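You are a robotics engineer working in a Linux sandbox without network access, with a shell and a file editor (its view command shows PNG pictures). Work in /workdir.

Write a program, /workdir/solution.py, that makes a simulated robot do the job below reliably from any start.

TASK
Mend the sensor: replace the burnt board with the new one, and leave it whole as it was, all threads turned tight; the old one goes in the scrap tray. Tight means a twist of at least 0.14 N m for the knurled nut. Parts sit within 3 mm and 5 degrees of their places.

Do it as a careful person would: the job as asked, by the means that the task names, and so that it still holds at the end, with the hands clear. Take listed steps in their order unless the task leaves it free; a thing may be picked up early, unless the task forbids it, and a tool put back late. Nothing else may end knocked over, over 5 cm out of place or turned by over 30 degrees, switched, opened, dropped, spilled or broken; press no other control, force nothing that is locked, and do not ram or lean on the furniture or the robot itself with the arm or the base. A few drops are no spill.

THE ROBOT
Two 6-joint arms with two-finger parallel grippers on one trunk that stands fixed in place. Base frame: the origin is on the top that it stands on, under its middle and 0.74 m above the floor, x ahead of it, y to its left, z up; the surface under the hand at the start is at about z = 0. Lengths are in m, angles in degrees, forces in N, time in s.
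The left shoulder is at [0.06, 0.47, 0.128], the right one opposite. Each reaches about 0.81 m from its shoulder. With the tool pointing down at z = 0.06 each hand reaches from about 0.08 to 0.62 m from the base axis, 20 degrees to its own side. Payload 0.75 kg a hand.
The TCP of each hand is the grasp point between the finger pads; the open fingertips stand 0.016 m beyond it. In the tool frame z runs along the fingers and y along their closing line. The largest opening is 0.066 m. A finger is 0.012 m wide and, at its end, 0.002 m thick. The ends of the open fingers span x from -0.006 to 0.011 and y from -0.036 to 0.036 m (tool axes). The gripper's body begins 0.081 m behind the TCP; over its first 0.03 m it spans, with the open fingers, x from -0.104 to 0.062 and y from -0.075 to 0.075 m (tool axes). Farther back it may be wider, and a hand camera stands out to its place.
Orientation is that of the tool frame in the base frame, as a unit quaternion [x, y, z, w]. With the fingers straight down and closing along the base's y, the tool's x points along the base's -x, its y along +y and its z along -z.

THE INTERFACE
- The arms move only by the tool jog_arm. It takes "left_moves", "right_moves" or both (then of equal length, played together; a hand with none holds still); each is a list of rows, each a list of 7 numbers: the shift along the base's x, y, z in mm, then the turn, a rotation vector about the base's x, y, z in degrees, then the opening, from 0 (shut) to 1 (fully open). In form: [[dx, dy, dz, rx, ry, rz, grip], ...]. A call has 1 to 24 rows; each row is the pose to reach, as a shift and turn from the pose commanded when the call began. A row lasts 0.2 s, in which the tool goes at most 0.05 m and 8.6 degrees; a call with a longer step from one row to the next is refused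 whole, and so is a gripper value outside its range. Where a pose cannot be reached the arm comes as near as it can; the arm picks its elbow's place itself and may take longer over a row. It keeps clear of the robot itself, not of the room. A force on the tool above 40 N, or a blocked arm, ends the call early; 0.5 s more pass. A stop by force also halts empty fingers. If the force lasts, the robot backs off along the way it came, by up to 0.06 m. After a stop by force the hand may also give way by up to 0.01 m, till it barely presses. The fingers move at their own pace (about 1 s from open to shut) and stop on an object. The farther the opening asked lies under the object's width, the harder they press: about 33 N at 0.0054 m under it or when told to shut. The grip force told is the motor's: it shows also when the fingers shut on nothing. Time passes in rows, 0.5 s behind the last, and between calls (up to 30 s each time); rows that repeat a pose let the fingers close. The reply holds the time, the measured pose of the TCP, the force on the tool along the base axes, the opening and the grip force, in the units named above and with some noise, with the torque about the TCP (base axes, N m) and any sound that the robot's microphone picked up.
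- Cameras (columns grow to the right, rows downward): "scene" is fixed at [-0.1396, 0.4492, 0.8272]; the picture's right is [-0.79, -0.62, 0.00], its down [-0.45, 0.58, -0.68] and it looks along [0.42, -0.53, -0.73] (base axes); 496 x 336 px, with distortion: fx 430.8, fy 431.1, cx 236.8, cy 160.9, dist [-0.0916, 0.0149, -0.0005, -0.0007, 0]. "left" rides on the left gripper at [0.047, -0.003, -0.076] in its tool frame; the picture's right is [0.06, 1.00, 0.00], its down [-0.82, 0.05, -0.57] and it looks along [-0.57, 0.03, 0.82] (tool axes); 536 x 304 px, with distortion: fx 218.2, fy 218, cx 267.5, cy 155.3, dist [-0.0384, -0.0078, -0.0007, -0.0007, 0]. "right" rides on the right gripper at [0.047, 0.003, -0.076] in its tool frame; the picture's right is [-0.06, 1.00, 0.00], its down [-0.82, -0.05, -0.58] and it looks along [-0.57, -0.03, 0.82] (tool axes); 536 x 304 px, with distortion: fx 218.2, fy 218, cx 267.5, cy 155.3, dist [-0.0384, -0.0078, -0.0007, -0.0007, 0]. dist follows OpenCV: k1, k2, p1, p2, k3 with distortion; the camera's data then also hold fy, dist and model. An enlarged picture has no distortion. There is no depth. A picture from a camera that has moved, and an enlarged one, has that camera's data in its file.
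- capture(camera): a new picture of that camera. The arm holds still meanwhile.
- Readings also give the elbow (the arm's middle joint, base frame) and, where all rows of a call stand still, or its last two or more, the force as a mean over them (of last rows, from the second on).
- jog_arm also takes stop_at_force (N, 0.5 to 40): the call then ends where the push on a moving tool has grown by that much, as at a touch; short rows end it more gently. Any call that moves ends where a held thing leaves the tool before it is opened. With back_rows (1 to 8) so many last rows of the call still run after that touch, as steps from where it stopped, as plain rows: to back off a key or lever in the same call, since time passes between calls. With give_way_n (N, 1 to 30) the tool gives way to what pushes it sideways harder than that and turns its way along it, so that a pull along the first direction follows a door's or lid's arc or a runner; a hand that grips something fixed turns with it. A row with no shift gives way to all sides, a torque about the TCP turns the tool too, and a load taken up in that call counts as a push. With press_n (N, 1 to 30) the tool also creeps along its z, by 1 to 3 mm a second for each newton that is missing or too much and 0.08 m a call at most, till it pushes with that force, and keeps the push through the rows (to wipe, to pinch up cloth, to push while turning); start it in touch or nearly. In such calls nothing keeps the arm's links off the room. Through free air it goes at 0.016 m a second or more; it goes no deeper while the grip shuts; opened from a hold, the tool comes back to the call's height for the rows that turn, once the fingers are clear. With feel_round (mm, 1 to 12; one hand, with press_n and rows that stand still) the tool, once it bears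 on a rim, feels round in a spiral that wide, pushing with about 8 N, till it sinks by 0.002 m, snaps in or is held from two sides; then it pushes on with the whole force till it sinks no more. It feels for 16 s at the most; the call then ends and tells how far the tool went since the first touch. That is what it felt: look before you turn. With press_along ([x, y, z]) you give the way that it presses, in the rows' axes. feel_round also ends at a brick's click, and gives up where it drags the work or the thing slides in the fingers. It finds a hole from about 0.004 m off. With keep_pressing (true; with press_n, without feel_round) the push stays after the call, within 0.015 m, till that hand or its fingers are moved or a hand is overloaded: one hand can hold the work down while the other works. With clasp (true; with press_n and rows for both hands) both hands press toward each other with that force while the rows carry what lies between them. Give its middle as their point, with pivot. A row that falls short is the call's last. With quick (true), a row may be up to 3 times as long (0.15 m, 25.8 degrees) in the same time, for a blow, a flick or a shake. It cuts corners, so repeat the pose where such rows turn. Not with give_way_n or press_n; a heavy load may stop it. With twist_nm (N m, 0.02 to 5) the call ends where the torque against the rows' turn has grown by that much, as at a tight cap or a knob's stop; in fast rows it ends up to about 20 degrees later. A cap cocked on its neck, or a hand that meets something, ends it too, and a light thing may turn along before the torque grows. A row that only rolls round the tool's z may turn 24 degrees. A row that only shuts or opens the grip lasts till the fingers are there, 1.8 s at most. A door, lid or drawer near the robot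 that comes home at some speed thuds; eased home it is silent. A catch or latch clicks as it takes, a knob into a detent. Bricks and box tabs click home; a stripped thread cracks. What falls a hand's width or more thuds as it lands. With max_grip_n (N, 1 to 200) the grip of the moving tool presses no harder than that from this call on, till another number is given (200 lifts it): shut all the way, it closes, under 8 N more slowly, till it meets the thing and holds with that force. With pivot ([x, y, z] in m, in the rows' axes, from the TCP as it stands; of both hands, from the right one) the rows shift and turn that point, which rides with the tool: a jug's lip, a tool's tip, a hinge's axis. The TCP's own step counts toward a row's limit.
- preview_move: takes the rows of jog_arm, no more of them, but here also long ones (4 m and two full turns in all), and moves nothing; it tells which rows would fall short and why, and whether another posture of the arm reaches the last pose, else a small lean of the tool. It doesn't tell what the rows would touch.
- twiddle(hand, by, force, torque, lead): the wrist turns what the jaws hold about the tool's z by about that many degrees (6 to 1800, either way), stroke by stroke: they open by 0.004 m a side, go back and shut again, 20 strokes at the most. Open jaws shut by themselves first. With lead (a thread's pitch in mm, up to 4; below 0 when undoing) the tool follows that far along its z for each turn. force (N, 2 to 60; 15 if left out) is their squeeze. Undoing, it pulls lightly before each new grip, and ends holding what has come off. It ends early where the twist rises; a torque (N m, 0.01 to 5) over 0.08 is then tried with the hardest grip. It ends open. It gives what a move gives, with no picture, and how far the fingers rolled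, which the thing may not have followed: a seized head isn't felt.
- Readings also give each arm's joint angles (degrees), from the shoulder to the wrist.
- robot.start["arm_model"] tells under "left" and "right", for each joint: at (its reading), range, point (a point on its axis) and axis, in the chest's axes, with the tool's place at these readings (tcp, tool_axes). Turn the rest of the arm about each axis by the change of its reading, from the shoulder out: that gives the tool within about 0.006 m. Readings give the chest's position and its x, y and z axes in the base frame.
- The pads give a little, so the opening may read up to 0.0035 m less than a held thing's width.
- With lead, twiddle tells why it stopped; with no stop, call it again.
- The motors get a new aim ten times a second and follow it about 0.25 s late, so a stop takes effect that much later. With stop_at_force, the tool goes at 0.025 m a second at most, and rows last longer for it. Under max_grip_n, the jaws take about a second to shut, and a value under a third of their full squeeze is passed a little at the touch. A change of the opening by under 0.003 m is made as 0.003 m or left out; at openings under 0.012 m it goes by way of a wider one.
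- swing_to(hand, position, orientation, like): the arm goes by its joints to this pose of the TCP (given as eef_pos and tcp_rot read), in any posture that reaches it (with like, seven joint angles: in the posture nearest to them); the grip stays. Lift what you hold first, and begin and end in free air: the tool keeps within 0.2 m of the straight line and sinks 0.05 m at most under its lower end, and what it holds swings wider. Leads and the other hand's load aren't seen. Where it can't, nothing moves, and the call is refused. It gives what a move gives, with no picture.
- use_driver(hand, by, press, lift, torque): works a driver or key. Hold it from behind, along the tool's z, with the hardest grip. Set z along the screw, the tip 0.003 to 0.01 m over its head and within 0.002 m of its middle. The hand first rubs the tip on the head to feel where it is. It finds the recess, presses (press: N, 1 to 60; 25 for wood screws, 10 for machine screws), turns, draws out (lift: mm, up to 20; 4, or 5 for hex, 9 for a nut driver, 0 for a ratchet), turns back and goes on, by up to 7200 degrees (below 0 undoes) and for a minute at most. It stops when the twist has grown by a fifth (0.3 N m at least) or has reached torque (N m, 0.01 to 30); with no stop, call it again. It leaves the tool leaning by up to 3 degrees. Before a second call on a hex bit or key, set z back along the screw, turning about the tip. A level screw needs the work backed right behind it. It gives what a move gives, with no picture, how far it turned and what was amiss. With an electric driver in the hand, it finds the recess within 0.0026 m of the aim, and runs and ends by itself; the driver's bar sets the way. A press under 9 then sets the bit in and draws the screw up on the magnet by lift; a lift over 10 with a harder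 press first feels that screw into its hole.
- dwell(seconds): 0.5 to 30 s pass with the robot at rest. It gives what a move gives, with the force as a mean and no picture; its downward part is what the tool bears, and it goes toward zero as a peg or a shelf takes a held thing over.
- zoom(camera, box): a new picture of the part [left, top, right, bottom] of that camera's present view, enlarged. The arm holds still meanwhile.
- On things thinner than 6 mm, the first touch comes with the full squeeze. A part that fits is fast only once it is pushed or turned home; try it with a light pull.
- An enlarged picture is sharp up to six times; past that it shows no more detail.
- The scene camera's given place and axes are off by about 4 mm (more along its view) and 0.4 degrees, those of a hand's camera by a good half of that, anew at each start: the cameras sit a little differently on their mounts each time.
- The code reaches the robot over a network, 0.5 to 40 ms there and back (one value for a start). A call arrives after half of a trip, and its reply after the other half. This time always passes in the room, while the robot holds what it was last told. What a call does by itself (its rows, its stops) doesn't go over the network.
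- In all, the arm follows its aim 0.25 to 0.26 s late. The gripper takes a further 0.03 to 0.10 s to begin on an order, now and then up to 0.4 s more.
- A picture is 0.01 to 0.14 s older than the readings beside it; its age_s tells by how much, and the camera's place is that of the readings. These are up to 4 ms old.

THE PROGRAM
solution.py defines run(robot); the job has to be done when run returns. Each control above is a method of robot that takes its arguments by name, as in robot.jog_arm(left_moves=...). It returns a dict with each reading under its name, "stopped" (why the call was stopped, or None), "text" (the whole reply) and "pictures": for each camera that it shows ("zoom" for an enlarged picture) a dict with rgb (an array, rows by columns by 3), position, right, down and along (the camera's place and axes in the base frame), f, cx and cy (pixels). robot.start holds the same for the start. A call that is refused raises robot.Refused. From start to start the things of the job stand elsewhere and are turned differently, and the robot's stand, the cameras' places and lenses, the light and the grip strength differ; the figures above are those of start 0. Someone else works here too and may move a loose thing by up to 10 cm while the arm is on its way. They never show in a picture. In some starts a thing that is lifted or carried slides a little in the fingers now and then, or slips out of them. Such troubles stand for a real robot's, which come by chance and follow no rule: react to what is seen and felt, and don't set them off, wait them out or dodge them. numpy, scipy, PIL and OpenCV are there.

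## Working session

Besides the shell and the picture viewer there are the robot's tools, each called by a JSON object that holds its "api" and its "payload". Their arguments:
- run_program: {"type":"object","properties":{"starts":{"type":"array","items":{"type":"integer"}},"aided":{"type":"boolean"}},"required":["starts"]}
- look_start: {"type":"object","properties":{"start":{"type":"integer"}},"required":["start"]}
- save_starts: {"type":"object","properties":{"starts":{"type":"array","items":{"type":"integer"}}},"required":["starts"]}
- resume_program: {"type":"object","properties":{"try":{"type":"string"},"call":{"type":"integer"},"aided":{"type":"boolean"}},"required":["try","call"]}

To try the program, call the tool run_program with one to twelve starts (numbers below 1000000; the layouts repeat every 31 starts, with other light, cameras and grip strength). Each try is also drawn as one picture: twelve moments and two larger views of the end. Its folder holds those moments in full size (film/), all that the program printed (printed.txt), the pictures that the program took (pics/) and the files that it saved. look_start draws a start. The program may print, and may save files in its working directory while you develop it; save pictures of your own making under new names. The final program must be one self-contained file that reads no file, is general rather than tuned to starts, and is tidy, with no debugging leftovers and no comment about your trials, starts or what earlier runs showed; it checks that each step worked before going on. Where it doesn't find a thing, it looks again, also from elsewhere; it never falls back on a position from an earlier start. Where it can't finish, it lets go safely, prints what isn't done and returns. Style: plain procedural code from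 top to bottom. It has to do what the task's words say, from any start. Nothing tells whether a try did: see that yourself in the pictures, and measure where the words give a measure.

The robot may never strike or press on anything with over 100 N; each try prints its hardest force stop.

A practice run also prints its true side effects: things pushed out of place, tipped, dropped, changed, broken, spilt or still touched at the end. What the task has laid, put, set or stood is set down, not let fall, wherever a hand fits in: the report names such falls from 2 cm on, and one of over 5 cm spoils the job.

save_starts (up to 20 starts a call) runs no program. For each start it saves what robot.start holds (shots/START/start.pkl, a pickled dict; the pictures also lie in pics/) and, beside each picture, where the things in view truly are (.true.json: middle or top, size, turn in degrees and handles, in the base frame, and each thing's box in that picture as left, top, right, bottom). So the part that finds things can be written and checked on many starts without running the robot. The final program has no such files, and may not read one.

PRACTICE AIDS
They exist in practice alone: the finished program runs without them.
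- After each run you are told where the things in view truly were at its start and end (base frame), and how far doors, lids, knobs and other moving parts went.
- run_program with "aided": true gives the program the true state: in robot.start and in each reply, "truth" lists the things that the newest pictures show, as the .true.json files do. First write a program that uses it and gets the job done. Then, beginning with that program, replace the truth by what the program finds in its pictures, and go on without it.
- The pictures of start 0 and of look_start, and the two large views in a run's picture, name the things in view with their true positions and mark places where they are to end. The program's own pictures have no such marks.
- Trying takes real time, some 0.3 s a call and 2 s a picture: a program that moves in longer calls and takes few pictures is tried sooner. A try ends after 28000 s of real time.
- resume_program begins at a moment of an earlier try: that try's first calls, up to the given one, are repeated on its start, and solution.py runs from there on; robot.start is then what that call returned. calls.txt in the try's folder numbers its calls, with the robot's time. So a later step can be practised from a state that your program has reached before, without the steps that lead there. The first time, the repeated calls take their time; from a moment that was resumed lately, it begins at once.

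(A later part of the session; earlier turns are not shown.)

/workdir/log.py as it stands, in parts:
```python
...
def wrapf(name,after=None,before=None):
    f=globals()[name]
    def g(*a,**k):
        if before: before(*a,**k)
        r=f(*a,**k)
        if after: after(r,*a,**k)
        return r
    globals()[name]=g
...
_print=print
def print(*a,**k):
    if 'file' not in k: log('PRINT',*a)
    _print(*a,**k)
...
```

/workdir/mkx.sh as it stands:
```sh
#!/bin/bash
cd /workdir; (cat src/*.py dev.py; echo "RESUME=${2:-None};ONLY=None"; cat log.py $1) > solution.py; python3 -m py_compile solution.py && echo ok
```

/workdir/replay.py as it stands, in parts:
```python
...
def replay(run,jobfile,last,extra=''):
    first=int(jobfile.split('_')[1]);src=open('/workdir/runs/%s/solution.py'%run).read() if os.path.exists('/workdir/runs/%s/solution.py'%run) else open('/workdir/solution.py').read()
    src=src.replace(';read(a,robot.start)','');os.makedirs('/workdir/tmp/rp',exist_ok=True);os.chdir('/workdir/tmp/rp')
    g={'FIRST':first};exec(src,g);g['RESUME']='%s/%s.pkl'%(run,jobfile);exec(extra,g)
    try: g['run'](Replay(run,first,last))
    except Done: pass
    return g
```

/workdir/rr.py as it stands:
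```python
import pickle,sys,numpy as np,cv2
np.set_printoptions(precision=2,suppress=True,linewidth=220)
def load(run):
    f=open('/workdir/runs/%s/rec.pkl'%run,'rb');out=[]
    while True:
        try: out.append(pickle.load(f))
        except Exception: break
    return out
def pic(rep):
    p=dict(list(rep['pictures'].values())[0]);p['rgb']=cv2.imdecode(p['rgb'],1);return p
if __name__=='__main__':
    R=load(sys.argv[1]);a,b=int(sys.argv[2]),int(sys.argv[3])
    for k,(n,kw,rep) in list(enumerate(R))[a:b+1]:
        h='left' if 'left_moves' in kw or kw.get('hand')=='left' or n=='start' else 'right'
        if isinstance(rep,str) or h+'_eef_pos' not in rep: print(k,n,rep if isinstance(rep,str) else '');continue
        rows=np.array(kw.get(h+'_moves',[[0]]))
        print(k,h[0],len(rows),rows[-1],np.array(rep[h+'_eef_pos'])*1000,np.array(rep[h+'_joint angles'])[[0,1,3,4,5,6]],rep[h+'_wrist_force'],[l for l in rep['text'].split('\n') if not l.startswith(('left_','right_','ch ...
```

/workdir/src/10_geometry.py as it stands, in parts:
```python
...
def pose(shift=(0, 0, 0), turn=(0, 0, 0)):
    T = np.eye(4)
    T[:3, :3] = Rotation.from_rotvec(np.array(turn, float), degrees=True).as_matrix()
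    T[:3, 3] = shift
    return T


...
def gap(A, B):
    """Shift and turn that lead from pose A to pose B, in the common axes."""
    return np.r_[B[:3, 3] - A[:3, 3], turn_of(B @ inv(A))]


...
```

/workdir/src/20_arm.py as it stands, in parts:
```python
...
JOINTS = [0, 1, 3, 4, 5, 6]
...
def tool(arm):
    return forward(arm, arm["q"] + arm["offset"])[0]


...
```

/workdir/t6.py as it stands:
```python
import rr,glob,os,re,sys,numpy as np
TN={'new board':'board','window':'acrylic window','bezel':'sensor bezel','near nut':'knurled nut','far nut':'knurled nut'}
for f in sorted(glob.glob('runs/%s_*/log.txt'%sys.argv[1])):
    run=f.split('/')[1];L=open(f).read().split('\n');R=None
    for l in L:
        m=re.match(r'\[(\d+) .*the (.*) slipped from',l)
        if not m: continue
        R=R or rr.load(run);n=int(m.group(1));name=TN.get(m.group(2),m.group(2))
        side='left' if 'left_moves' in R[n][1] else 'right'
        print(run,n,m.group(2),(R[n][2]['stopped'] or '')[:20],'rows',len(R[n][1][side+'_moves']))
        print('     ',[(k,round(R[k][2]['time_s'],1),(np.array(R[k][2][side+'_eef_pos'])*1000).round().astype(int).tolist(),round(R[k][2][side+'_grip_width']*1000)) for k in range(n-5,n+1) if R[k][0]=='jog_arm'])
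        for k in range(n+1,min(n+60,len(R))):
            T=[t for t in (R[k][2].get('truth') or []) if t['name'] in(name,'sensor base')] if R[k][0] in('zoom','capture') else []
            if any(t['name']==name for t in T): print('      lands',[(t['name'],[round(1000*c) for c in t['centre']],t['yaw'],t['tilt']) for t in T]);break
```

{"api": "resume_program", "payload": {"try": "022_start7", "call": 170, "aided": true}}

```text
start 7: the program ran to its end; ended at 231 s after 3 calls; force stops 0; side effects: none; picture: runs/024_start7/film.png
truly, at the start (base frame, m): sensor base middle [0.329, 0.032, 0.041], turned -89.0 degrees; board middle [0.318, 0.279, 0.008], turned -88.0 degrees; lamp frame middle [0.329, 0.032, 0.036], turned -89.0 degrees; acrylic window middle [0.329, 0.032, 0.047], turned -89.0 degrees; gel carrier middle [0.329, 0.032, 0.06], turned -89.0 degrees; sensor bezel middle [0.329, 0.032, 0.063], turned -89.0 degrees; knurled nut middle [0.329, 0.07, 0.073], turned -89.0 degrees; knurled nut middle [0.33, -0.006, 0.073], turned -89.0 degrees; burnt board middle [0.329, 0.032, 0.028], turned -89.0 degrees; scrap top [0.286, -0.228, 0.004], turned -104.0 degrees; touch sensor leaflet middle [0.557, 0.004, 0.133], turned -76.0 degrees; scrap tray middle [0.286, -0.228, 0.013], turned -104.0 degrees; backdrop cloth middle [0.324, 0.458, 0.02], its own corners [[0.223, 0.533, 0.005], [0.269, 0.437, 0.001], [0.374, 0.367, 0.001], [0.364, 0.578, 0.001]], 28% lying open
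truly, at the end (base frame, m): sensor base middle [0.329, 0.032, 0.041], turned -89.0 degrees; board middle [0.318, 0.279, 0.008], turned -88.0 degrees; lamp frame middle [0.329, 0.032, 0.036], turned -89.0 degrees; acrylic window middle [0.329, 0.032, 0.047], turned -89.0 degrees; gel carrier middle [0.329, 0.032, 0.061], turned -89.0 degrees; sensor bezel middle [0.329, 0.032, 0.063], turned -89.0 degrees; knurled nut middle [0.329, 0.15, 0.007], turned -116.0 degrees; knurled nut middle [0.33, -0.006, 0.075], turned -143.0 degrees; burnt board middle [0.329, 0.032, 0.028], turned -89.0 degrees; scrap top [0.286, -0.228, 0.004], turned -104.0 degrees; touch sensor leaflet middle [0.557, 0.004, 0.133], turned -76.0 degrees; scrap tray middle [0.286, -0.228, 0.013], turned -104.0 degrees
230.7 [0.33, -0.0039, 0.0902] [60.7, 42.5, 0.0, 51.2, -1.1, 86.4, 165.2] 0.0317 [4.1, -7.3, 2.6] [0.11, 0.13, -0.03] None
[('base', [329.0, 32.0, 41.0], -89.0, 0), ('carrier', [329.0, 32.0, 61.0], -89.0, 0), ('bezel', [329.0, 32.0, 63.0], -89.0, 0), ('nut', [329.0, 150.0, 7.0], -116.0, 0), ('nut', [330.0, -6.0, 75.0], -143.0, 0), ('leaflet', [557.0, 4.0, 133.0], -76.0, 0), ('tray', [286.0, -228.0, 13.0], -104.0, 0)]
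```

```bash
cd /workdir && cat > t12.py <<'E'
import sys,replay
run,jf,last,first=sys.argv[1],sys.argv[2],int(sys.argv[3]),int(sys.argv[4])
extra='''
def pa(r,arm,*a,**k):
    n=arm['robot'].n+FIRST
    if n>=%d: _print(n,'q',arm['q'][:5],'o-q',(arm['order']-arm['q'])[:5],'sag',arm['sag'][:5],'mean',arm['mean sag'][:5],'z%%.1f'%%tool(arm)[2,3],arm['force'])
wrapf('play',pa)
'''%first
replay.replay(run,jf,last,extra)
E
python3 t12.py 022_start7 job2_141 171 147 | cut -c1-220
```

```text
147 q [57.33 30.55 66.61 -0.09 83.4 ] o-q [ 0.15 -1.62  0.3  -0.17 -0.85] sag [ 0.03 -0.6   0.32 -0.01 -1.09] mean [ 0.   -0.43  0.01 -0.01 -1.22] z119.8 [ 0.4 -0.6 -4.5]
148 q [60.6  43.01 44.81 -0.1  93.01] o-q [ 0.03  0.2  -0.37 -0.36 -0.65] sag [ 0.03 -0.64  0.71 -0.01 -1.03] mean [ 0.01 -0.45  0.08 -0.01 -1.2 ] z119.4 [-5.8 10.3 -3.7]
149 q [60.52 43.29 45.72 -0.21 91.63] o-q [-0.23  0.04  0.59 -0.25 -1.07] sag [-0.08 -0.45  0.04 -0.01 -0.83] mean [-0.   -0.45  0.08 -0.01 -1.16] z112.0 [-2.1  4.5  1. ]
150 q [60.36 44.08 44.93 -0.43 92.64] o-q [-0.08 -0.75  1.38 -0.03 -2.07] sag [-0.08 -0.45  0.18 -0.01 -0.89] mean [-0.01 -0.45  0.09 -0.01 -1.13] z108.7 [-6.7 11.7 -2.3]
152 q [60.46 44.07 45.19 -0.43 92.41] o-q [ 0.08 -2.37  2.21  0.3  -2.6 ] sag [-0.08 -0.45  0.18 -0.01 -0.89] mean [-0.01 -0.45  0.09 -0.01 -1.13] z107.4 [  6.7 -11.2   0.8]
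153 q [60.48 43.09 51.15 -0.3  86.56] o-q [ 0.06 -2.15  1.53  0.17 -2.26] sag [-0.08 -1.39  1.6  -0.01 -2.33] mean [-0.02 -0.54  0.24 -0.01 -1.25] z85.5 [  9.1 -15.2   0.2]
154 q [60.46 42.4  51.68 -0.3  85.48] o-q [ 0.08 -1.72  0.57  0.17 -1.44] sag [-0.08 -1.39  1.6  -0.01 -2.33] mean [-0.02 -0.54  0.24 -0.01 -1.25] z89.3 [ 3.5 -6.5 -1.9]
155 q [60.48 42.39 51.63 -0.3  85.75] o-q [ 0.06 -1.71  0.63  0.31 -1.05] sag [-0.08 -1.07  0.16 -0.01 -1.26] mean [-0.02 -0.6   0.23 -0.01 -1.25] z89.7 [  7.8 -12.6  -0.3]
156 q [60.48 42.38 51.63 -0.3  85.75] o-q [-0.08 -1.06  0.17 -0.01 -1.27] sag [-0.08 -1.07  0.16 -0.01 -1.26] mean [-0.03 -0.64  0.23 -0.01 -1.26] z89.8 [ 0.7 -1.4 -1.2]
158 q [60.49 42.39 51.58 -0.29 85.79] o-q [-0.1  -1.07  0.22 -0.02 -1.31] sag [-0.08 -1.07  0.16 -0.01 -1.26] mean [-0.03 -0.64  0.23 -0.01 -1.26] z90.0 [-0.7  1.1  0.2]
159 q [60.49 42.39 51.58 -0.29 85.79] o-q [-0.08 -0.3   0.64 -0.01 -1.26] sag [-0.08 -1.07  0.16 -0.01 -1.26] mean [-0.03 -0.64  0.23 -0.01 -1.26] z90.0 [-1.7  3.8  0.8]
160 q [60.64 42.26 51.72 -0.7  85.74] o-q [-0.24 -0.17  0.5   0.39 -1.21] sag [-0.08 -1.07  0.16 -0.01 -1.26] mean [-0.03 -0.64  0.23 -0.01 -1.26] z90.5 [-3.8  6.8 -0.3]
161 q [60.65 42.37 51.52 -0.72 85.93] o-q [-0.09 -1.18  0.36  0.01 -1.46] sag [-0.08 -1.07  0.16 -0.01 -1.26] mean [-0.03 -0.64  0.23 -0.01 -1.26] z90.5 [-1.3  1.3 -0.1]
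162 q [60.57 42.31 51.29 -0.73 85.89] o-q [-0.01 -1.12  0.59  0.02 -1.42] sag [-0.08 -1.07  0.16 -0.01 -1.26] mean [-0.03 -0.64  0.23 -0.01 -1.26] z92.2 [ 4.  -7.9  1.2]
164 q [60.58 42.29 51.52 -0.52 86.23] o-q [-0.02 -0.41  0.41  0.08 -1.3 ] sag [-0.08 -1.07  0.16 -0.01 -1.26] mean [-0.03 -0.64  0.23 -0.01 -1.26] z91.2 [-2.2  4.1 -1.2]
165 q [60.58 42.4  51.09 -0.52 86.41] o-q [-0.02 -0.48  0.85  0.08 -1.92] sag [-0.08 -1.07  0.16 -0.01 -1.26] mean [-0.04 -0.69  0.22 -0.01 -1.26] z92.4 [-5.9 11.1 -1.5]
166 q [60.59 42.56 50.93 -0.51 86.46] o-q [-0.03 -0.48  1.    0.08 -2.07] sag [-0.08 -1.07  1.26 -0.01 -1.65] mean [-0.04 -0.72  0.32 -0.01 -1.3 ] z91.7 [-4.9  7.6  0.4]
167 q [60.6  42.69 50.88 -0.61 86.5 ] o-q [-0.05 -0.6   1.06  0.17 -2.1 ] sag [-0.08 -1.07  1.26 -0.01 -1.65] mean [-0.04 -0.76  0.42 -0.01 -1.33] z90.8 [-6.9 11.7  0. ]
168 q [60.61 42.47 51.29 -0.59 86.1 ] o-q [-0.09 -0.09  1.33 -0.03 -1.25] sag [-0.08 -1.07  1.26 -0.01 -1.65] mean [-0.04 -0.76  0.42 -0.01 -1.33] z90.7 [  6.2 -12.1  10.9]
169 q [60.7  42.39 51.34 -0.89 86.24] o-q [-0.18 -0.01  1.28  0.27 -1.39] sag [-0.08 -1.07  1.26 -0.01 -1.65] mean [-0.04 -0.76  0.42 -0.01 -1.33] z91.2 [0.7 0.6 6.7]
170 q [60.7  42.44 51.26 -0.88 86.34] o-q [-0.09 -1.11  1.34 -0.03 -1.75] sag [-0.08 -1.07  1.26 -0.01 -1.65] mean [-0.04 -0.76  0.42 -0.01 -1.33] z91.2 [-4.8  8.1 -6.4]
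171 q [59.83 42.5  52.31 -1.43 86.12] o-q [ 0.78 -1.17  0.28  0.52 -1.53] sag [-0.08 -1.07  1.26 -0.01 -1.65] mean [-0.04 -0.76  0.42 -0.01 -1.33] z85.2 [-2.3  5.6 -6.8]
```

```bash
cd /workdir && python3 t12.py 022_start7 job0_0 147 0 | awk 'NR%3==0' | cut -c1-200 | sed 's/o-q.*sag/sag/' | head -50; python3 - <<'E'
import rr,collections,re,glob
C=collections.Counter()
for f in glob.glob('runs/022_*'):
    for k,(n,kw,rep) in enumerate(rr.load(f.split('/')[1])):
        if isinstance(rep,dict) and n=='jog_arm':
            for l in rep['text'].split('\n'):
                if not l.startswith(('left_','right_','chest','time_s')) and 'joints allow' not in l: C[(f[9:],re.sub(r'[-\d.]+','#',l)[:150])]+=1
for k,v in sorted(C.items()): print(k,v)
E
```

```text
4 q [59.04  3.17 78.1  -0.12 99.23] sag [ 0.19 -0.81  1.03  0.05 -1.49] mean [-0.   -0.74  1.11  0.05 -1.26] z270.0 [ 5.1 -7.8  3.5]
11 q [59.34  2.95 78.29 -0.32 98.87] sag [ 0.19 -0.81  1.03  0.05 -1.49] mean [-0.   -0.74  1.11  0.05 -1.26] z270.4 [ 4.3 -5.   2.1]
15 q [59.49  4.33 77.76 -0.11 98.56] sag [-0.05 -0.23  0.03 -0.05 -1.19] mean [ 0.03 -0.53  0.84 -0.05 -1.19] z264.1 [-2.8 -7.3 -5.5]
22 q [59.59  5.02 76.81  0.1  99.34] sag [-0.05 -0.23  0.03 -0.05 -1.19] mean [ 0.03 -0.53  0.84 -0.05 -1.19] z264.5 [-2.1 -3.8 -3. ]
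28 q [56.17 26.36 70.1   0.1  83.91] sag [ 0.23 -0.78  0.63  0.05 -1.39] mean [ 0.06 -0.74  1.07  0.05 -1.3 ] z136.8 [  7.1 -10.5   0.6]
34 q [53.8  30.3  60.86 -0.3  89.27] sag [ 0.15 -0.66  0.3   0.05 -1.  ] mean [ 0.09 -0.74  0.89  0.05 -1.25] z152.2 [-6.8  8.5 -2.1]
40 q [ 58.5   42.84  13.57  -0.2  123.81] sag [ 0.02 -1.05  0.44 -0.01 -1.26] mean [ 0.08 -0.81  0.87  0.01 -1.27] z274.8 [-2.7  3.5 -0.1]
45 q [ 58.51  41.09  19.28  -0.3  120.58] sag [ 0.02 -5.94 10.72 -0.01 -6.37] mean [ 0.08 -1.32  1.86  0.01 -1.78] z264.6 [ 0.2 -0.9 -3.8]
52 q [56.89 29.91 69.09 -0.01 81.59] sag [ 0.02 -0.47  0.14 -0.01 -0.95] mean [ 0.07 -1.24  1.68  0.   -1.7 ] z112.5 [-4.9  8.4 -1.5]
58 q [56.42 27.15 73.5  -0.58 80.37] sag [ 0.31 -0.65 -0.16 -0.01 -0.9 ] mean [ 0.12 -1.09  1.32  0.   -1.55] z113.4 [-0.4  0.5 -4.3]
61 q [56.31 27.88 76.08 -0.49 76.19] sag [-0.01 -0.65  0.08 -0.01 -1.55] mean [ 0.1  -0.97  0.98 -0.   -1.62] z94.1 [-0.1  1.3  2.1]
65 q [56.31 28.06 76.24 -0.71 75.83] sag [-0.12 -0.65  0.17 -0.01 -1.55] mean [ 0.08 -0.94  0.9  -0.   -1.61] z91.7 [-0.1 -0.2 -3.6]
68 q [56.31 27.95 76.38 -0.71 76.1 ] sag [-0.12 -0.65  0.17 -0.01 -1.55] mean [ 0.03 -0.86  0.7  -0.01 -1.6 ] z91.9 [ 4.1 -6.3 -0.9]
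71 q [56.35 27.74 76.59 -0.73 75.88] sag [-0.12 -0.65  0.17 -0.01 -1.55] mean [ 0.01 -0.84  0.65 -0.01 -1.59] z92.7 [-4.3  4.9  2.7]
75 q [56.16 27.69 76.67 -0.53 75.98] sag [-0.12 -0.65  0.17 -0.01 -1.55] mean [ 0.01 -0.84  0.65 -0.01 -1.59] z92.7 [0.2 0.7 0.5]
78 q [56.23 27.91 76.49 -0.52 75.88] sag [-0.03 -0.65 -0.17 -0.01 -1.55] mean [-0.   -0.79  0.43 -0.01 -1.58] z91.7 [-1.9  2.6 -0.1]
81 q [56.31 27.89 76.4  -0.69 76.4 ] sag [-0.03 -0.65 -0.17 -0.01 -1.55] mean [-0.   -0.78  0.37 -0.01 -1.58] z92.3 [-2.7  5.   3.9]
85 q [56.33 28.   75.88 -0.83 76.78] sag [-0.03 -0.65 -0.17 -0.01 -1.55] mean [-0.   -0.78  0.37 -0.01 -1.58] z94.1 [-4.9  7.9 -1.4]
88 q [56.32 28.09 75.96 -0.59 76.94] sag [-0.03 -0.65  0.01 -0.01 -1.55] mean [-0.01 -0.74  0.25 -0.01 -1.57] z92.9 [-1.8  1.6  0.7]
91 q [56.37 27.88 76.19 -0.82 76.7 ] sag [-0.07 -0.65  0.06 -0.01 -1.55] mean [-0.02 -0.73  0.23 -0.01 -1.57] z93.4 [-4.8  7.   1.6]
95 q [56.35 27.94 75.9  -0.73 76.48] sag [-0.07 -0.65  0.06 -0.01 -1.55] mean [-0.02 -0.73  0.23 -0.01 -1.57] z94.5 [-0.3  1.2  1.2]
98 q [56.23 28.13 75.9  -0.53 76.71] sag [-0.11 -0.65  0.08 -0.01 -1.55] mean [-0.04 -0.71  0.19 -0.01 -1.57] z92.9 [0.5 0.  6.6]
101 q [56.33 28.   75.98 -0.7  76.69] sag [-0.11 -0.65  0.08 -0.01 -1.55] mean [-0.04 -0.71  0.19 -0.01 -1.57] z93.5 [-2.1  1.9 -2.9]
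105 q [56.3  27.96 76.09 -0.62 76.68] sag [-0.11 -0.65  0.08 -0.01 -1.29] mean [-0.04 -0.71  0.18 -0.01 -1.54] z93.3 [0.7 0.  1.9]
108 q [56.36 27.8  76.26 -0.84 76.57] sag [-0.11 -0.65  0.08 -0.01 -1.29] mean [-0.04 -0.71  0.18 -0.01 -1.54] z93.8 [-2.7  3.9 -7.6]
112 q [56.31 27.79 75.9  -0.62 76.6 ] sag [-0.11 -0.65  0.08 -0.01 -1.55] mean [-0.05 -0.7   0.17 -0.01 -1.54] z95.7 [-0.1  1.1  2.1]
115 q [56.31 27.9  76.06 -0.7  76.68] sag [-0.11 -0.65  0.08 -0.01 -1.55] mean [-0.06 -0.69  0.15 -0.01 -1.54] z93.9 [-2.7  5.1  3. ]
118 q [56.25 27.61 75.96 -1.01 76.38] sag [-0.11 -0.65  0.08 -0.01 -1.55] mean [-0.06 -0.69  0.15 -0.01 -1.54] z97.0 [ 3.  -3.3 -0.2]
122 q [56.26 27.82 76.01 -0.61 76.51] sag [-0.11 -0.65  0.08 -0.01 -1.55] mean [-0.07 -0.69  0.13 -0.01 -1.54] z94.9 [-0.6 -0.2  2.7]
125 q [56.38 27.76 76.08 -0.81 76.3 ] sag [-0.11 -0.65  0.09 -0.01 -1.55] mean [-0.07 -0.68  0.13 -0.01 -1.54] z95.0 [-5.8  7.6  2.8]
128 q [56.5  27.67 74.01 -1.01 78.06] sag [-0.11 -0.65  0.09 -0.01 -1.55] mean [-0.07 -0.68  0.13 -0.01 -1.54] z106.4 [ 0.5 -3.3 -4.3]
133 q [49.97 17.8  98.53 -0.32 64.32] sag [ 0.08 -0.47  0.16 -0.01 -0.86] mean [-0.06 -0.66  0.13 -0.01 -1.48] z63.2 [ 0.4 -0.9  2.7]
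137 q [49.98 22.48 99.61 -0.32 59.52] sag [ 0.08  0.53 -0.96 -0.01 -0.53] mean [-0.03 -0.47 -0.03 -0.01 -1.34] z24.1 [-4.6  5.4 -0.1]
140 q [49.9   8.15 99.29 -0.11 72.87] sag [ 0.08 -0.29  0.01 -0.01 -0.97] mean [-0.02 -0.45 -0.02 -0.01 -1.3 ] z127.3 [ 5.9 -6.4 -1.1]
147 q [57.33 30.55 66.61 -0.09 83.4 ] sag [ 0.03 -0.6   0.32 -0.01 -1.09] mean [ 0.   -0.43  0.01 -0.01 -1.22] z119.8 [ 0.4 -0.6 -4.5]
('start0', 'stopped in row # (left hand): the held thing left the tool; the commanded pose is now the measured one') 1
('start0', 'stopped in row # (left hand): the torque grew by the amount asked; the commanded pose is now the measured one') 3
('start13', 'stopped in row # (right hand): the torque grew by the amount asked; the commanded pose is now the measured one') 2
('start16', 'stopped in row # (left hand): the torque grew by the amount asked; the commanded pose is now the measured one') 2
('start17', 'stopped in row # (left hand): the torque grew by the amount asked; the commanded pose is now the measured one') 2
('start2', 'stopped in row # (right hand): the torque grew by the amount asked; the commanded pose is now the measured one') 8
('start20', 'stopped in row # (left hand): the torque grew by the amount asked; the commanded pose is now the measured one') 2
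('start22', 'stopped in row # (right hand): the torque grew by the amount asked; the commanded pose is now the measured one') 2
('start23', 'left hand out of reach, approached as far as the arm can: row # (row #: joint # at its end (# is at the shoulder); short by # m and # degrees)') 1
('start23', 'stopped in row # (left hand): the torque grew by the amount asked; the commanded pose is now the measured one') 2
('start25', 'stopped in row # (right hand): the torque grew by the amount asked; the commanded pose is now the measured one') 3
('start29', 'stopped in row # (left hand): the held thing left the tool; the commanded pose is now the measured one') 1
('start29', 'stopped in row # (left hand): the torque grew by the amount asked; the commanded pose is now the measured one') 2
('start7', "right hand out of reach, approached as far as the arm can: row # (row #: the arm would meet the robot's body; short by # m and # degrees)") 1
('start9', 'stopped in row # (left hand): the held thing left the tool; the commanded pose is now the measured one') 1
```

```bash
cd /workdir && cat > exp4.py <<'E'
import sys;sys.path.insert(0,'/workdir')
def run(robot):
    import rr
    R=rr.load('022_start7');rows=np.array(R[171][1]['left_moves'])
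    def rep(r): print(r['left_eef_pos'],np.array(r['left_joint angles'])[JOINTS],r['left_wrist_force'],r['left_torque'][2])
    rep(robot.jog_arm(left_moves=rows[:1].tolist()))
    rep(robot.jog_arm(left_moves=[[0,0,5*k,0,0,0,.48] for k in range(1,4)]))
    rep(robot.jog_arm(left_moves=[[0,0,-2,0,0,0,.48]]))
    P=[pose(r[:3],r[3:6]) for r in rows]
    for k in range(0,14,2):
        rep(robot.jog_arm(left_moves=[[*gap(P[k],P[j]),.48] for j in (k+1,k+2)]))
E
./mkx.sh exp4.py
```

```text
ok
```

{"api": "resume_program", "payload": {"try": "022_start7", "call": 170, "aided": true}}

```text
start 7: the program ran to its end; ended at 239 s after 10 calls; force stops 0; side effects: none; picture: runs/025_start7/film.png
truly, at the start (base frame, m): sensor base middle [0.329, 0.032, 0.041], turned -89.0 degrees; board middle [0.318, 0.279, 0.008], turned -88.0 degrees; lamp frame middle [0.329, 0.032, 0.036], turned -89.0 degrees; acrylic window middle [0.329, 0.032, 0.047], turned -89.0 degrees; gel carrier middle [0.329, 0.032, 0.06], turned -89.0 degrees; sensor bezel middle [0.329, 0.032, 0.063], turned -89.0 degrees; knurled nut middle [0.329, 0.07, 0.073], turned -89.0 degrees; knurled nut middle [0.33, -0.006, 0.073], turned -89.0 degrees; burnt board middle [0.329, 0.032, 0.028], turned -89.0 degrees; scrap top [0.286, -0.228, 0.004], turned -104.0 degrees; touch sensor leaflet middle [0.557, 0.004, 0.133], turned -76.0 degrees; scrap tray middle [0.286, -0.228, 0.013], turned -104.0 degrees; backdrop cloth middle [0.324, 0.458, 0.02], its own corners [[0.223, 0.533, 0.005], [0.269, 0.437, 0.001], [0.374, 0.367, 0.001], [0.364, 0.578, 0.001]], 28% lying open
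truly, at the end (base frame, m): sensor base middle [0.329, 0.032, 0.041], turned -89.0 degrees; board middle [0.318, 0.279, 0.008], turned -88.0 degrees; lamp frame middle [0.329, 0.032, 0.036], turned -89.0 degrees; acrylic window middle [0.329, 0.032, 0.047], turned -89.0 degrees; gel carrier middle [0.329, 0.032, 0.061], turned -89.0 degrees; sensor bezel middle [0.329, 0.032, 0.063], turned -89.0 degrees; knurled nut middle [0.329, 0.15, 0.007], turned -116.0 degrees; knurled nut middle [0.33, -0.006, 0.075], turned -143.0 degrees; burnt board middle [0.329, 0.032, 0.028], turned -89.0 degrees; scrap top [0.286, -0.228, 0.004], turned -104.0 degrees; touch sensor leaflet middle [0.557, 0.004, 0.133], turned -76.0 degrees; scrap tray middle [0.286, -0.228, 0.013], turned -104.0 degrees
[0.33, -0.0039, 0.0902] [ 60.7  42.5  51.2  -1.1  86.4 165.2] [4.1, -7.3, 2.6] -0.03
[0.3294, -0.0027, 0.0983] [ 60.7  42.4  49.7  -1.1  88.5 165.2] [-1.3, 3.4, -2.0] 0.02
[0.3294, -0.0027, 0.0985] [ 60.7  42.4  49.7  -1.1  88.5 165.2] [2.7, -4.4, -0.3] 0.01
[0.3301, -0.0029, 0.099] [ 60.7  42.4  49.6  -1.2  88.4 121.6] [4.3, -7.6, 0.2] -0.02
[0.3299, -0.0028, 0.0958] [60.7 42.4 50.2 -1.2 87.8 77.4] [4.9, -9.1, 0.1] -0.02
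[0.329, -0.003, 0.0949] [60.7 42.4 50.5 -0.9 87.7 33.5] [0.1, 1.1, -3.9] -0.01
[0.3292, -0.0034, 0.0947] [ 60.6  42.4  50.6  -0.6  87.5 -10.7] [4.0, -7.6, -0.4] -0.01
[0.3285, -0.0028, 0.0971] [ 60.6  42.3  50.1  -0.6  88.2 -54.7] [4.2, -6.6, -0.2] 0.0
[0.3291, -0.0022, 0.0996] [ 60.6  42.3  49.7  -0.8  88.7 -98.8] [1.5, -2.1, 0.1] -0.01
[0.3298, -0.0023, 0.1011] [  60.6   42.3   49.4   -0.9   88.8 -142.4] [-2.7, 4.7, -2.0] -0.02
```

```bash
cd /workdir && grep -n "STEP\|PRINT" runs/022_start2/log.txt | tail -12; awk '/STEP 13/,/STEP 14/' runs/022_start2/log.txt | grep -v "rec \|settle" | tail -22 | cut -c1-170;  awk '/STEP 14/,/STEP 15/' runs/022_start2/log.txt | grep -v "rec \|settle" | tail -12 | cut -c1-170; awk '/STEP 15/,/END/' runs/022_start2/log.txt | cut -c1-170 | head -70
```

```text
374:[543 632] STEP 12 put the bezel on
399:[571 659] STEP 13 screw the near nut on
480:[676 798] STEP 14 screw the far nut on
567:[795 946] STEP 15 check that the near nut has stayed tight
592:[824 974] PRINT Trying again: the near nut is not down and tight
618:[857 1007] PRINT Trying again: the near nut is not down and tight
644:[894 1045] PRINT Trying again: the near nut is not down and tight
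669:[925 1079] PRINT Trying again: the near nut is not down and tight
699:[963 1118] PRINT Trying again: the near nut is not down and tight
724:[997 1153] PRINT Trying again: the near nut is not down and tight
750:[1031 1189] PRINT Trying again: the near nut is not down and tight
751:[1031 1189] PRINT Stopped (too many mishaps). Not done: check that the near nut has stayed tight.
[623 713]   shut near nut (158.3 -122.5 92.8) F(2.2 3.1 1.1) Tz0.04 w18.7 
[625 720]   roll -330 wr-166 sl0.2 (157.7 -121.1 91.1) F(1.3 4.3 4.2) Tz0.06 w17.5 
[628 724]  watch near nut True 72.8 (132.7 -150.5 -0.4 47.7) [(145, -151, 0, -134.0, 0)] [71, 0]
[630 726]   shut near nut (158.4 -122.3 93.2) F(-0.3 -0.3 -4.2) Tz-0.07 w18.7 
[632 733]   roll -330 wr-165 sl0.2 (157.8 -121.3 91.1) F(0.1 1.5 2.6) Tz0.03 w18.1 
[635 738]  watch near nut True 71.8 (132.5 -150.7 -0.6 47.7) [(145, -151, 0, -134.0, 0)] [70, 0]
[640 743]   shut near nut (157.8 -123.2 92.9) F(-2.0 -4.1 1.1) Tz-0.04 w18.7 
[642 749]   roll -330 wr-165 sl0.2 (157.5 -123.1 91.3) F(1.8 3.7 5.9) Tz-0.01 w18.7 
[645 753]  watch near nut True 70.9 (132.6 -150.9 -0.3 48.1) [(145, -151, 0, -134.0, 0)] [69, 0]
[647 756]   shut near nut (158.0 -122.8 92.3) F(-0.8 -3.4 0.3) Tz0.03 w17.5 
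[649 761]   roll -330 wr-165 sl0.7 (157.7 -123.0 90.4) F(0.3 1.9 6.6) Tz0.07 w17.5 
[652 766]  watch near nut True 70.7 (132.6 -150.8 -1.0 47.8) [(145, -151, 0, -134.0, 0)] [68, 0]
[654 768]   shut near nut (158.0 -123.1 90.3) F(-0.5 -1.2 -0.5) Tz0.01 w18.6 
[656 775]   roll -330 wr-166 sl0.1 (157.6 -122.2 88.5) F(1.4 4.2 4.7) Tz-0.01 w17.5 
[659 780]  watch near nut True 70.5 (132.5 -150.9 -1.5 47.7) [(145, -151, 0, -134.0, 0)] [67, 0]
[666 786]   shut near nut (158.0 -123.1 90.0) F(-1.7 -6.3 1.7) Tz-0.05 w18.7 
[668 791]   roll -330 wr-80 sl0.0 (155.4 -123.1 88.4) F(-0.5 -0.1 1.2) Tz-0.15 w17.5 stopped in row 13 (right hand): the torque grew by the amount asked; the commanded po
[670 793]   roll -4 wr-82 sl2.5 (155.3 -123.0 88.3) F(0.8 2.7 13.0) Tz0.20 w17.5 
[671 794]   roll -4 wr-86 sl2.4 (155.3 -122.8 88.2) F(1.2 3.2 12.4) Tz0.23 w17.5 
[672 795]   roll -4 wr-89 sl3.0 (155.2 -122.9 88.1) F(0.4 2.7 12.3) Tz0.28 w17.5 
[676 798]  watch near nut True 68.0 (132.2 -151.2 -0.4 47.4) [(145, -151, 0, -134.0, 0)] [67, 0]
[676 798] STEP 14 screw the far nut on
[771 920]   roll -330 wr-164 sl0.6 (106.0 -179.4 90.6) F(1.0 5.8 7.5) Tz0.12 w17.5 
[774 925]  watch far nut True 69.0 (132.1 -151.0 0.4 48.4) [(145, -153, 0, -133.0, 0)] [67, 67]
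[778 929]   shut far nut (107.2 -178.3 92.7) F(2.1 5.8 -0.2) Tz0.01 w18.1 
[781 931]  watch far nut True 69.2 (131.7 -151.0 -0.1 48.3) [(145, -153, 0, -133.0, 0)] [67, 67]
[784 934]   shut far nut (107.0 -179.0 91.0) F(1.5 3.4 6.3) Tz0.04 w18.0 
[786 938]   roll -330 wr-64 sl0.1 (105.1 -180.2 89.8) F(-0.3 -2.0 2.0) Tz-0.20 w17.5 stopped in row 12 (right hand): the torque grew by the amount asked; the commanded po
[788 940]   roll -4 wr-65 sl2.6 (104.9 -180.1 89.7) F(0.9 2.2 15.1) Tz0.18 w17.5 
[789 941]   roll -4 wr-69 sl3.0 (104.9 -180.0 89.7) F(0.3 1.3 14.7) Tz0.26 w17.5 
[790 942]   roll -4 wr-72 sl3.3 (104.8 -180.0 89.6) F(0.0 0.2 14.8) Tz0.26 w17.5 
[791 943]   roll -4 wr-76 sl3.6 (104.9 -180.0 89.5) F(1.1 1.1 14.2) Tz0.35 w17.5 
[795 946]  watch far nut True 68.2 (131.9 -151.9 -0.6 48.4) [(145, -153, 0, -133.0, 0)] [67, 67]
[795 946] STEP 15 check that the near nut has stayed tight
[795 946] STEP 15 check that the near nut has stayed tight
[800 952]    rec 0.79 n451 (-2.0 0.1 0.6 0.3 1.8 0.1) tilt 1.8
[800 952]    rec 0.78 n96 (-0.1 -0.1 1.5 -0.0 0.0 0.0) tilt 1.9
[800 952]  watch near nut True 69.5 (132.6 -151.7 -1.3 48.5) [(145, -153, 0, -133.0, 0)] [67, 67]
[802 954]   settle True (-0.0 -0.9 3.4 0.7 -0.5 0.1)
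[803 955]   go z74 (0.5 0.2 -1.6 -0.1 -0.3 -0.1) F(-0.3 0.0 3.8) Tz0.05 w31.5 
[805 957]   settle True (-0.4 0.3 -0.2 0.2 -0.1 0.0)
[807 958]    rec 0.82 n428 (-1.1 0.3 1.2 0.0 0.6 -0.2) tilt 0.6
[807 958]    rec 0.77 n94 (-0.1 -0.0 -0.4 -0.0 -0.0 0.0) tilt 0.6
[807 958]  watch near nut True 69.1 (132.3 -151.7 -0.5 48.3) [(145, -153, 0, -133.0, 0)] [67, 67]
[807 958]   settle True (0.2 0.3 -0.8 0.1 -0.2 -0.3)
[808 959]   shut near nut (157.9 -123.1 90.3) F(1.7 4.1 -0.2) Tz0.01 w18.7 
[811 962]   roll -4 wr162 sl1.1 (157.8 -123.1 90.1) F(0.4 -0.2 12.8) Tz0.22 w18.7 
[812 963]   roll -4 wr158 sl1.1 (157.8 -123.1 89.8) F(0.6 0.5 12.8) Tz0.21 w18.7 
[813 964]   roll -4 wr153 sl0.7 (157.7 -123.1 89.4) F(1.4 3.4 10.8) Tz0.16 w18.7 
[814 965]   roll -4 wr149 sl0.7 (157.7 -123.3 89.0) F(0.4 0.9 10.4) Tz0.11 w18.7 
[815 966]   roll -4 wr144 sl-0.3 (158.1 -123.6 88.8) F(0.7 2.5 9.2) Tz0.00 w18.1 
[816 967]   roll -4 wr141 sl0.1 (158.4 -123.6 88.7) F(0.3 1.1 7.7) Tz0.09 w17.8 
[817 968]   roll -4 wr137 sl0.3 (158.3 -123.7 88.5) F(1.5 1.8 9.4) Tz0.09 w17.5 
[818 968]   roll -4 wr133 sl0.8 (158.1 -123.7 88.5) F(0.2 -0.9 7.6) Tz0.22 w17.5 
[819 970]   roll -4 wr130 sl1.2 (158.0 -123.8 88.4) F(0.2 0.9 8.5) Tz0.25 w17.5 
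[820 970]   roll -4 wr126 sl1.2 (158.0 -123.6 88.4) F(0.0 0.8 7.9) Tz0.29 w17.5 
[824 974]    rec 0.78 n406 (-0.5 0.2 0.0 0.1 0.5 -0.2) tilt 0.5
[824 974]    rec 0.93 n95 (-0.2 -0.2 0.6 0.0 -0.0 -0.0) tilt 0.5
[824 974]  watch near nut True 68.8 (132.3 -151.5 -0.7 48.2) [(145, -153, 0, -133.0, 0)] [67, 67]
[824 974] PRINT Trying again: the near nut is not down and tight
[830 984]    rec 0.78 n718 (-0.1 -0.1 0.2 -0.1 -0.0 0.1) tilt 0.1
[830 984]    rec 0.74 n747 (1.7 -0.8 -2.1 -0.5 -0.9 0.2) tilt 1.0
[832 985]    rec 0.77 n704 (-0.4 -0.4 -0.4 -0.2 -0.1 0.0) tilt 0.3
[832 985]    rec 0.74 n732 (-0.4 -0.4 -0.4 -0.2 -0.1 0.0) tilt 0.3
[836 988]    rec 0.73 n356 (0.8 -0.4 -0.6 -0.3 -0.0 -0.2) tilt 0.3
[836 988]    rec 0.76 n96 (-0.1 -0.1 -4.1 -0.0 -0.0 -0.0) tilt 0.3
[836 988]  watch near nut True 65.9 (132.5 -151.5 -0.8 48.0) [(145, -153, 0, -133.0, 0)] [67, 67]
[836 988]  located right sensor (132.5 -151.5 -0.8 48.0) [(145, -153, 0, -133.0, 0)] {'far nut': np.float64(68.2), 'near nut': np.float64(65.9)} 7
[839 992]    rec 0.77 n427 (-0.8 -0.4 0.8 0.2 -0.2 0.5) tilt 0.3
[839 992]    rec 0.82 n94 (-0.0 -0.0 0.8 -0.0 0.0 0.0) tilt 0.2
[839 992]  watch near nut True 66.8 (132.3 -152.8 0.1 48.5) [(145, -153, 0, -133.0, 0)] [67, 67]
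[841 993]   settle True (0.9 -1.1 2.0 0.6 -0.6 0.5)
[842 995]   go z75 (0.3 0.3 0.4 0.1 -0.3 -0.6) F(1.0 0.2 2.6) Tz-0.01 w31.5 
[842 995]   settle True (0.3 0.3 0.4 0.1 -0.3 -0.6)
[844 996]    rec 0.78 n442 (-0.0 0.7 -0.2 0.1 0.6 -0.4) tilt 0.6
[844 996]    rec 0.79 n94 (-0.1 -0.1 1.9 0.0 -0.0 0.0) tilt 0.6
[844 996]  watch near nut True 68.6 (132.5 -151.8 -0.6 48.2) [(145, -153, 0, -133.0, 0)] [67, 67]
[847 998]   settle True (0.1 -0.1 0.4 0.2 -0.4 0.2)
[848 1000]   shut near nut (157.6 -123.3 91.2) F(1.1 2.1 -0.5) Tz0.07 w17.8 
[850 1001]   roll -330 wr162 sl0.2 (157.9 -122.7 91.2) F(0.8 1.7 -0.2) Tz-0.12 w17.5 stopped in row 3 (right hand): the torque grew by the amount asked; the commanded pos
[852 1003]   roll -4 wr162 sl3.5 (157.7 -122.8 91.0) F(0.4 -0.2 8.1) Tz0.26 w17.5 
[853 1004]   roll -4 wr159 sl4.0 (157.7 -122.8 90.7) F(1.0 -1.0 7.7) Tz0.42 w17.7 
[857 1007]    rec 0.82 n428 (-0.7 0.1 0.9 0.1 0.6 -0.0) tilt 0.6
[857 1007]    rec 0.84 n94 (-0.1 -0.1 1.5 -0.0 0.0 -0.0) tilt 0.6
[857 1007]  watch near nut True 69.3 (132.7 -151.7 -0.1 48.1) [(145, -153, 0, -133.0, 0)] [67, 67]
[857 1007] PRINT Trying again: the near nut is not down and tight
[863 1018]    rec 0.76 n719 (-0.1 -0.1 0.5 -0.1 -0.6 0.1) tilt 0.6
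[863 1018]    rec 0.74 n743 (1.7 -0.4 -0.8 -0.3 -1.4 0.3) tilt 1.4
[865 1020]    rec 0.76 n700 (0.1 0.4 -0.6 -0.2 0.5 0.0) tilt 0.6
[865 1020]    rec 0.74 n734 (0.1 0.5 -0.4 -0.2 -0.3 0.0) tilt 0.3
[869 1022]    rec 0.75 n351 (-0.1 -0.8 -0.9 -0.3 0.0 -0.2) tilt 0.3
[869 1022]    rec 0.73 n96 (-0.1 -0.1 -4.1 -0.0 -0.0 -0.0) tilt 0.3
[869 1022]  watch near nut True 65.9 (132.3 -151.5 -1.0 48.0) [(145, -153, 0, -133.0, 0)] [67, 67]
[869 1022]  located right sensor (132.3 -151.5 -1.0 48.0) [(145, -153, 0, -133.0, 0)] {'far nut': np.float64(68.2), 'near nut': np.float64(65.9)} 7
[872 1027]    rec 0.75 n439 (-1.0 0.0 0.9 0.3 0.7 0.2) tilt 0.7
[872 1027]    rec 0.82 n94 (-0.1 0.0 3.4 -0.0 -0.0 0.0) tilt 0.7
[872 1027]  watch near nut True 69.2 (132.6 -151.9 -0.5 48.3) [(145, -153, 0, -133.0, 0)] [67, 67]
[874 1029]   settle True (-0.9 0.1 1.8 -1.0 1.0 -0.1)
[875 1030]   go z75 (0.6 -0.2 -1.3 -0.4 0.4 0.0) F(1.2 1.1 3.4) Tz-0.01 w31.6 
[878 1032]   settle True (0.6 0.1 0.5 -0.5 0.6 -0.2)
[880 1033]    rec 0.81 n439 (-0.7 0.5 0.3 0.1 0.6 -0.1) tilt 0.6
[880 1033]    rec 0.77 n94 (-0.1 -0.1 -0.2 -0.0 -0.0 -0.0) tilt 0.6
[880 1033]  watch near nut True 69.0 (132.3 -151.5 -0.6 48.2) [(145, -153, 0, -133.0, 0)] [67, 67]
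[884 1036]   settle True (0.3 -0.1 -0.0 -0.4 0.4 0.3)
```

```bash
cd /workdir && grep "PRINT" runs/022_start{0,9,13,16,17,20,22,23,25,29}/log.txt | cut -c1-150; python3 t6.py 022 | cut -c1-250; grep -B32 -A3 "bezel does not go" runs/022_start23/log.txt | cut -c1-180
```

```text
runs/022_start0/log.txt:[279 356] PRINT Trying again: the gel carrier slipped from the fingers
runs/022_start0/log.txt:[620 701] PRINT Trying again: it can't be seen how the near nut sits in the fingers
runs/022_start0/log.txt:[928 1054] PRINT The sensor is mended, both nuts are tight and the burnt board is in the scrap tray.
runs/022_start9/log.txt:[316 433] PRINT Trying again: the burnt board slipped from the fingers
runs/022_start9/log.txt:[358 484] PRINT Trying again: the burnt board is not where it was
runs/022_start9/log.txt:[399 551] PRINT Trying again: the burnt board is not where it was
runs/022_start9/log.txt:[455 632] PRINT Trying again: the scrap tray is not where it was
runs/022_start9/log.txt:[496 697] PRINT Trying again: the burnt board is not where it was
runs/022_start9/log.txt:[537 762] PRINT Trying again: the burnt board is not where it was
runs/022_start9/log.txt:[578 827] PRINT Trying again: the burnt board is not where it was
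runs/022_start9/log.txt:[578 827] PRINT Stopped (too many mishaps). Not done: put the burnt board in the scrap tray; put the new board on; put the lam
runs/022_start13/log.txt:[879 1037] PRINT The sensor is mended, both nuts are tight and the burnt board is in the scrap tray.
runs/022_start16/log.txt:[826 1015] PRINT The sensor is mended, both nuts are tight and the burnt board is in the scrap tray.
runs/022_start17/log.txt:[776 977] PRINT The sensor is mended, both nuts are tight and the burnt board is in the scrap tray.
runs/022_start20/log.txt:[647 793] PRINT Trying again: the fingers did not get the far nut
runs/022_start20/log.txt:[738 872] PRINT Trying again: the far nut does not go onto the studs
runs/022_start20/log.txt:[915 1073] PRINT The sensor is mended, both nuts are tight and the burnt board is in the scrap tray.
runs/022_start22/log.txt:[427 544] PRINT Trying again: the new board is not where it was
runs/022_start22/log.txt:[896 1078] PRINT The sensor is mended, both nuts are tight and the burnt board is in the scrap tray.
runs/022_start23/log.txt:[724 781] PRINT Trying again: the bezel does not go onto the studs
runs/022_start23/log.txt:[1080 1182] PRINT The sensor is mended, both nuts are tight and the burnt board is in the scrap tray.
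runs/022_start25/log.txt:[766 933] PRINT The sensor is mended, both nuts are tight and the burnt board is in the scrap tray.
runs/022_start29/log.txt:[482 583] PRINT Trying again: the gel carrier slipped from the fingers
runs/022_start29/log.txt:[838 979] PRINT The sensor is mended, both nuts are tight and the burnt board is in the scrap tray.
022_start0 279 gel carrier stopped in row 9 (le rows 9
      [(274, 349.4, [188, 76, 68], 66), (275, 350.1, [187, 76, 66], 66), (276, 350.8, [187, 74, 68], 66), (277, 351.5, [188, 73, 68], 66), (278, 353.3, [186, 73, 69], 43), (279, 356.1, [186, 69, 104], 0)]
      lands [('sensor base', [186, 66, 41], -121.0, 0), ('gel carrier', [186, 65, 61], -121.0, 0)]
022_start29 482 gel carrier stopped in row 1 (le rows 3
      [(477, 576.7, [100, 148, 42], 66), (478, 578.2, [102, 148, 20], 66), (479, 579.0, [102, 149, 20], 66), (480, 580.8, [103, 148, 21], 43), (481, 582.2, [103, 147, 36], 44), (482, 583.3, [102, 146, 47], 0)]
      lands [('sensor base', [222, 38, 41], -93.0, 0), ('gel carrier', [108, 149, 10], -83.0, 0)]
022_start9 316 burnt board stopped in row 1 (le rows 11
      [(311, 425.3, [148, 145, 38], 66), (312, 426.1, [147, 145, 38], 66), (313, 427.4, [147, 144, 38], 49), (314, 430.8, [147, 144, 104], 49), (315, 431.6, [147, 143, 118], 50), (316, 432.6, [147, 140, 121], 0)]
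      lands [('sensor base', [142, 142, 41], -139.0, 0), ('burnt board', [211, 54, 22], -138.0, 0)]
[684 749]    rec 0.87 n392 (0.0 0.0 0.1 -0.1 -0.1 0.1) tilt 0.5
[684 749]   grasp True (-3.5 0.1 -17.1 -0.3 -0.2 -0.3) [(357, 52, 91, -99.0, 0)] [(357, 51, 0, -99.0, 0)]
[689 753]   settle True (-0.3 -0.4 -0.7 -0.4 -0.1 0.2)
[689 753]   from (359.4 55.2 102.4)
[690 754]   swing 10.3 (359.9 56.0 96.6) F(-1.9 1.6 2.1) Tz0.04 w49.0 
[691 754]    rec 0.86 n393 (0.1 -0.0 0.0 0.2 0.1 -0.1) tilt 0.4
[691 754]   grasp True (-3.4 0.0 -17.1 -0.1 -0.1 -0.3) [(358, 52, 79, -99.0, 0)] [(357, 51, 0, -99.0, 0)]
[692 756]   go z93 (0.3 -0.5 -1.3 0.0 -0.1 -0.1) F(1.2 -1.2 -4.9) Tz0.01 w49.0 
[694 757]    rec 0.85 n392 (-0.1 0.0 -0.0 -0.3 -0.0 0.0) tilt 0.3
[694 757]   grasp True (-3.5 0.1 -17.1 -0.4 -0.1 -0.3) [(358, 50, 94, -99.0, 0)] [(357, 51, 0, -99.0, 0)]
[696 758]   settle True (-0.2 -0.1 0.4 -0.1 -0.0 -0.3)
[696 758]   from (359.2 53.2 103.5)
[697 760]   swing 11.4 (359.1 53.5 99.9) F(-4.6 8.1 2.6) Tz-0.01 w49.0 
[698 760]    rec 0.88 n392 (-0.0 0.0 0.0 0.2 -0.1 0.0) tilt 0.2
[698 760]   grasp True (-3.5 0.1 -17.1 -0.2 -0.2 -0.3) [(357, 49, 82, -100.0, 0)] [(357, 51, 0, -99.0, 0)]
[699 762]   go z93 (0.2 -1.3 1.9 -0.0 -0.2 -0.0) F(0.5 -1.3 -5.3) Tz-0.01 w49.0 
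[701 762]    rec 0.87 n392 (0.0 0.0 0.0 0.0 -0.0 -0.0) tilt 0.6
[701 762]   grasp True (-3.5 0.1 -17.1 -0.1 -0.2 -0.3) [(357, 48, 96, -99.0, 1)] [(357, 51, 0, -99.0, 0)]
[710 769]   settle True (-0.0 0.1 -0.9 0.3 -0.1 -0.1)
[710 769]   from (358.3 54.8 102.2)
[711 771]   swing 10.1 (358.8 54.9 96.2) F(-0.7 0.6 1.5) Tz0.02 w49.0 
[712 771]    rec 0.90 n392 (-0.0 -0.0 -0.0 -0.0 0.0 0.0) tilt 0.1
[712 771]   grasp True (-3.5 0.1 -17.1 -0.2 -0.2 -0.3) [(357, 51, 78, -99.0, 0)] [(357, 51, 0, -99.0, 0)]
[713 772]   go z93 (-0.2 1.1 -4.9 0.4 0.2 0.0) F(0.2 -1.3 -5.9) Tz-0.01 w49.0 
[715 773]    rec 0.87 n392 (0.0 0.0 0.0 -0.1 -0.0 0.0) tilt 0.2
[715 773]   grasp True (-3.4 0.1 -17.1 -0.2 -0.2 -0.2) [(359, 52, 92, -99.0, 0)] [(357, 51, 0, -99.0, 0)]
[721 778]   settle True (-0.5 -0.2 -0.6 0.3 0.1 -0.1)
[721 778]   from (360.2 54.1 102.5)
[722 780]   swing 10.4 (361.0 53.0 99.9) F(-0.8 1.3 9.4) Tz-0.01 w49.0 
[723 780]    rec 0.87 n392 (-0.1 -0.0 -0.1 -0.0 -0.1 -0.0) tilt 0.3
[723 780]   grasp True (-3.5 0.1 -17.2 -0.3 -0.3 -0.3) [(359, 49, 82, -99.0, 0)] [(357, 51, 0, -99.0, 0)]
[724 781]   go z93 (-0.7 1.2 -2.7 0.6 0.3 -0.0) F(0.0 -0.5 -4.9) Tz0.00 w49.0 
[724 781] PRINT Trying again: the bezel does not go onto the studs
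[726 783]   go z105 (-1.5 1.6 -3.8 0.4 0.4 0.0) F(3.2 -3.8 -3.7) Tz0.02 w49.0 
[726 783]  spot bezel (110.0 120.0 98.1)
[729 787]    rec 0.89 n392 (0.0 0.0 0.0 -0.1 -0.0 0.0) tilt 0.2
```

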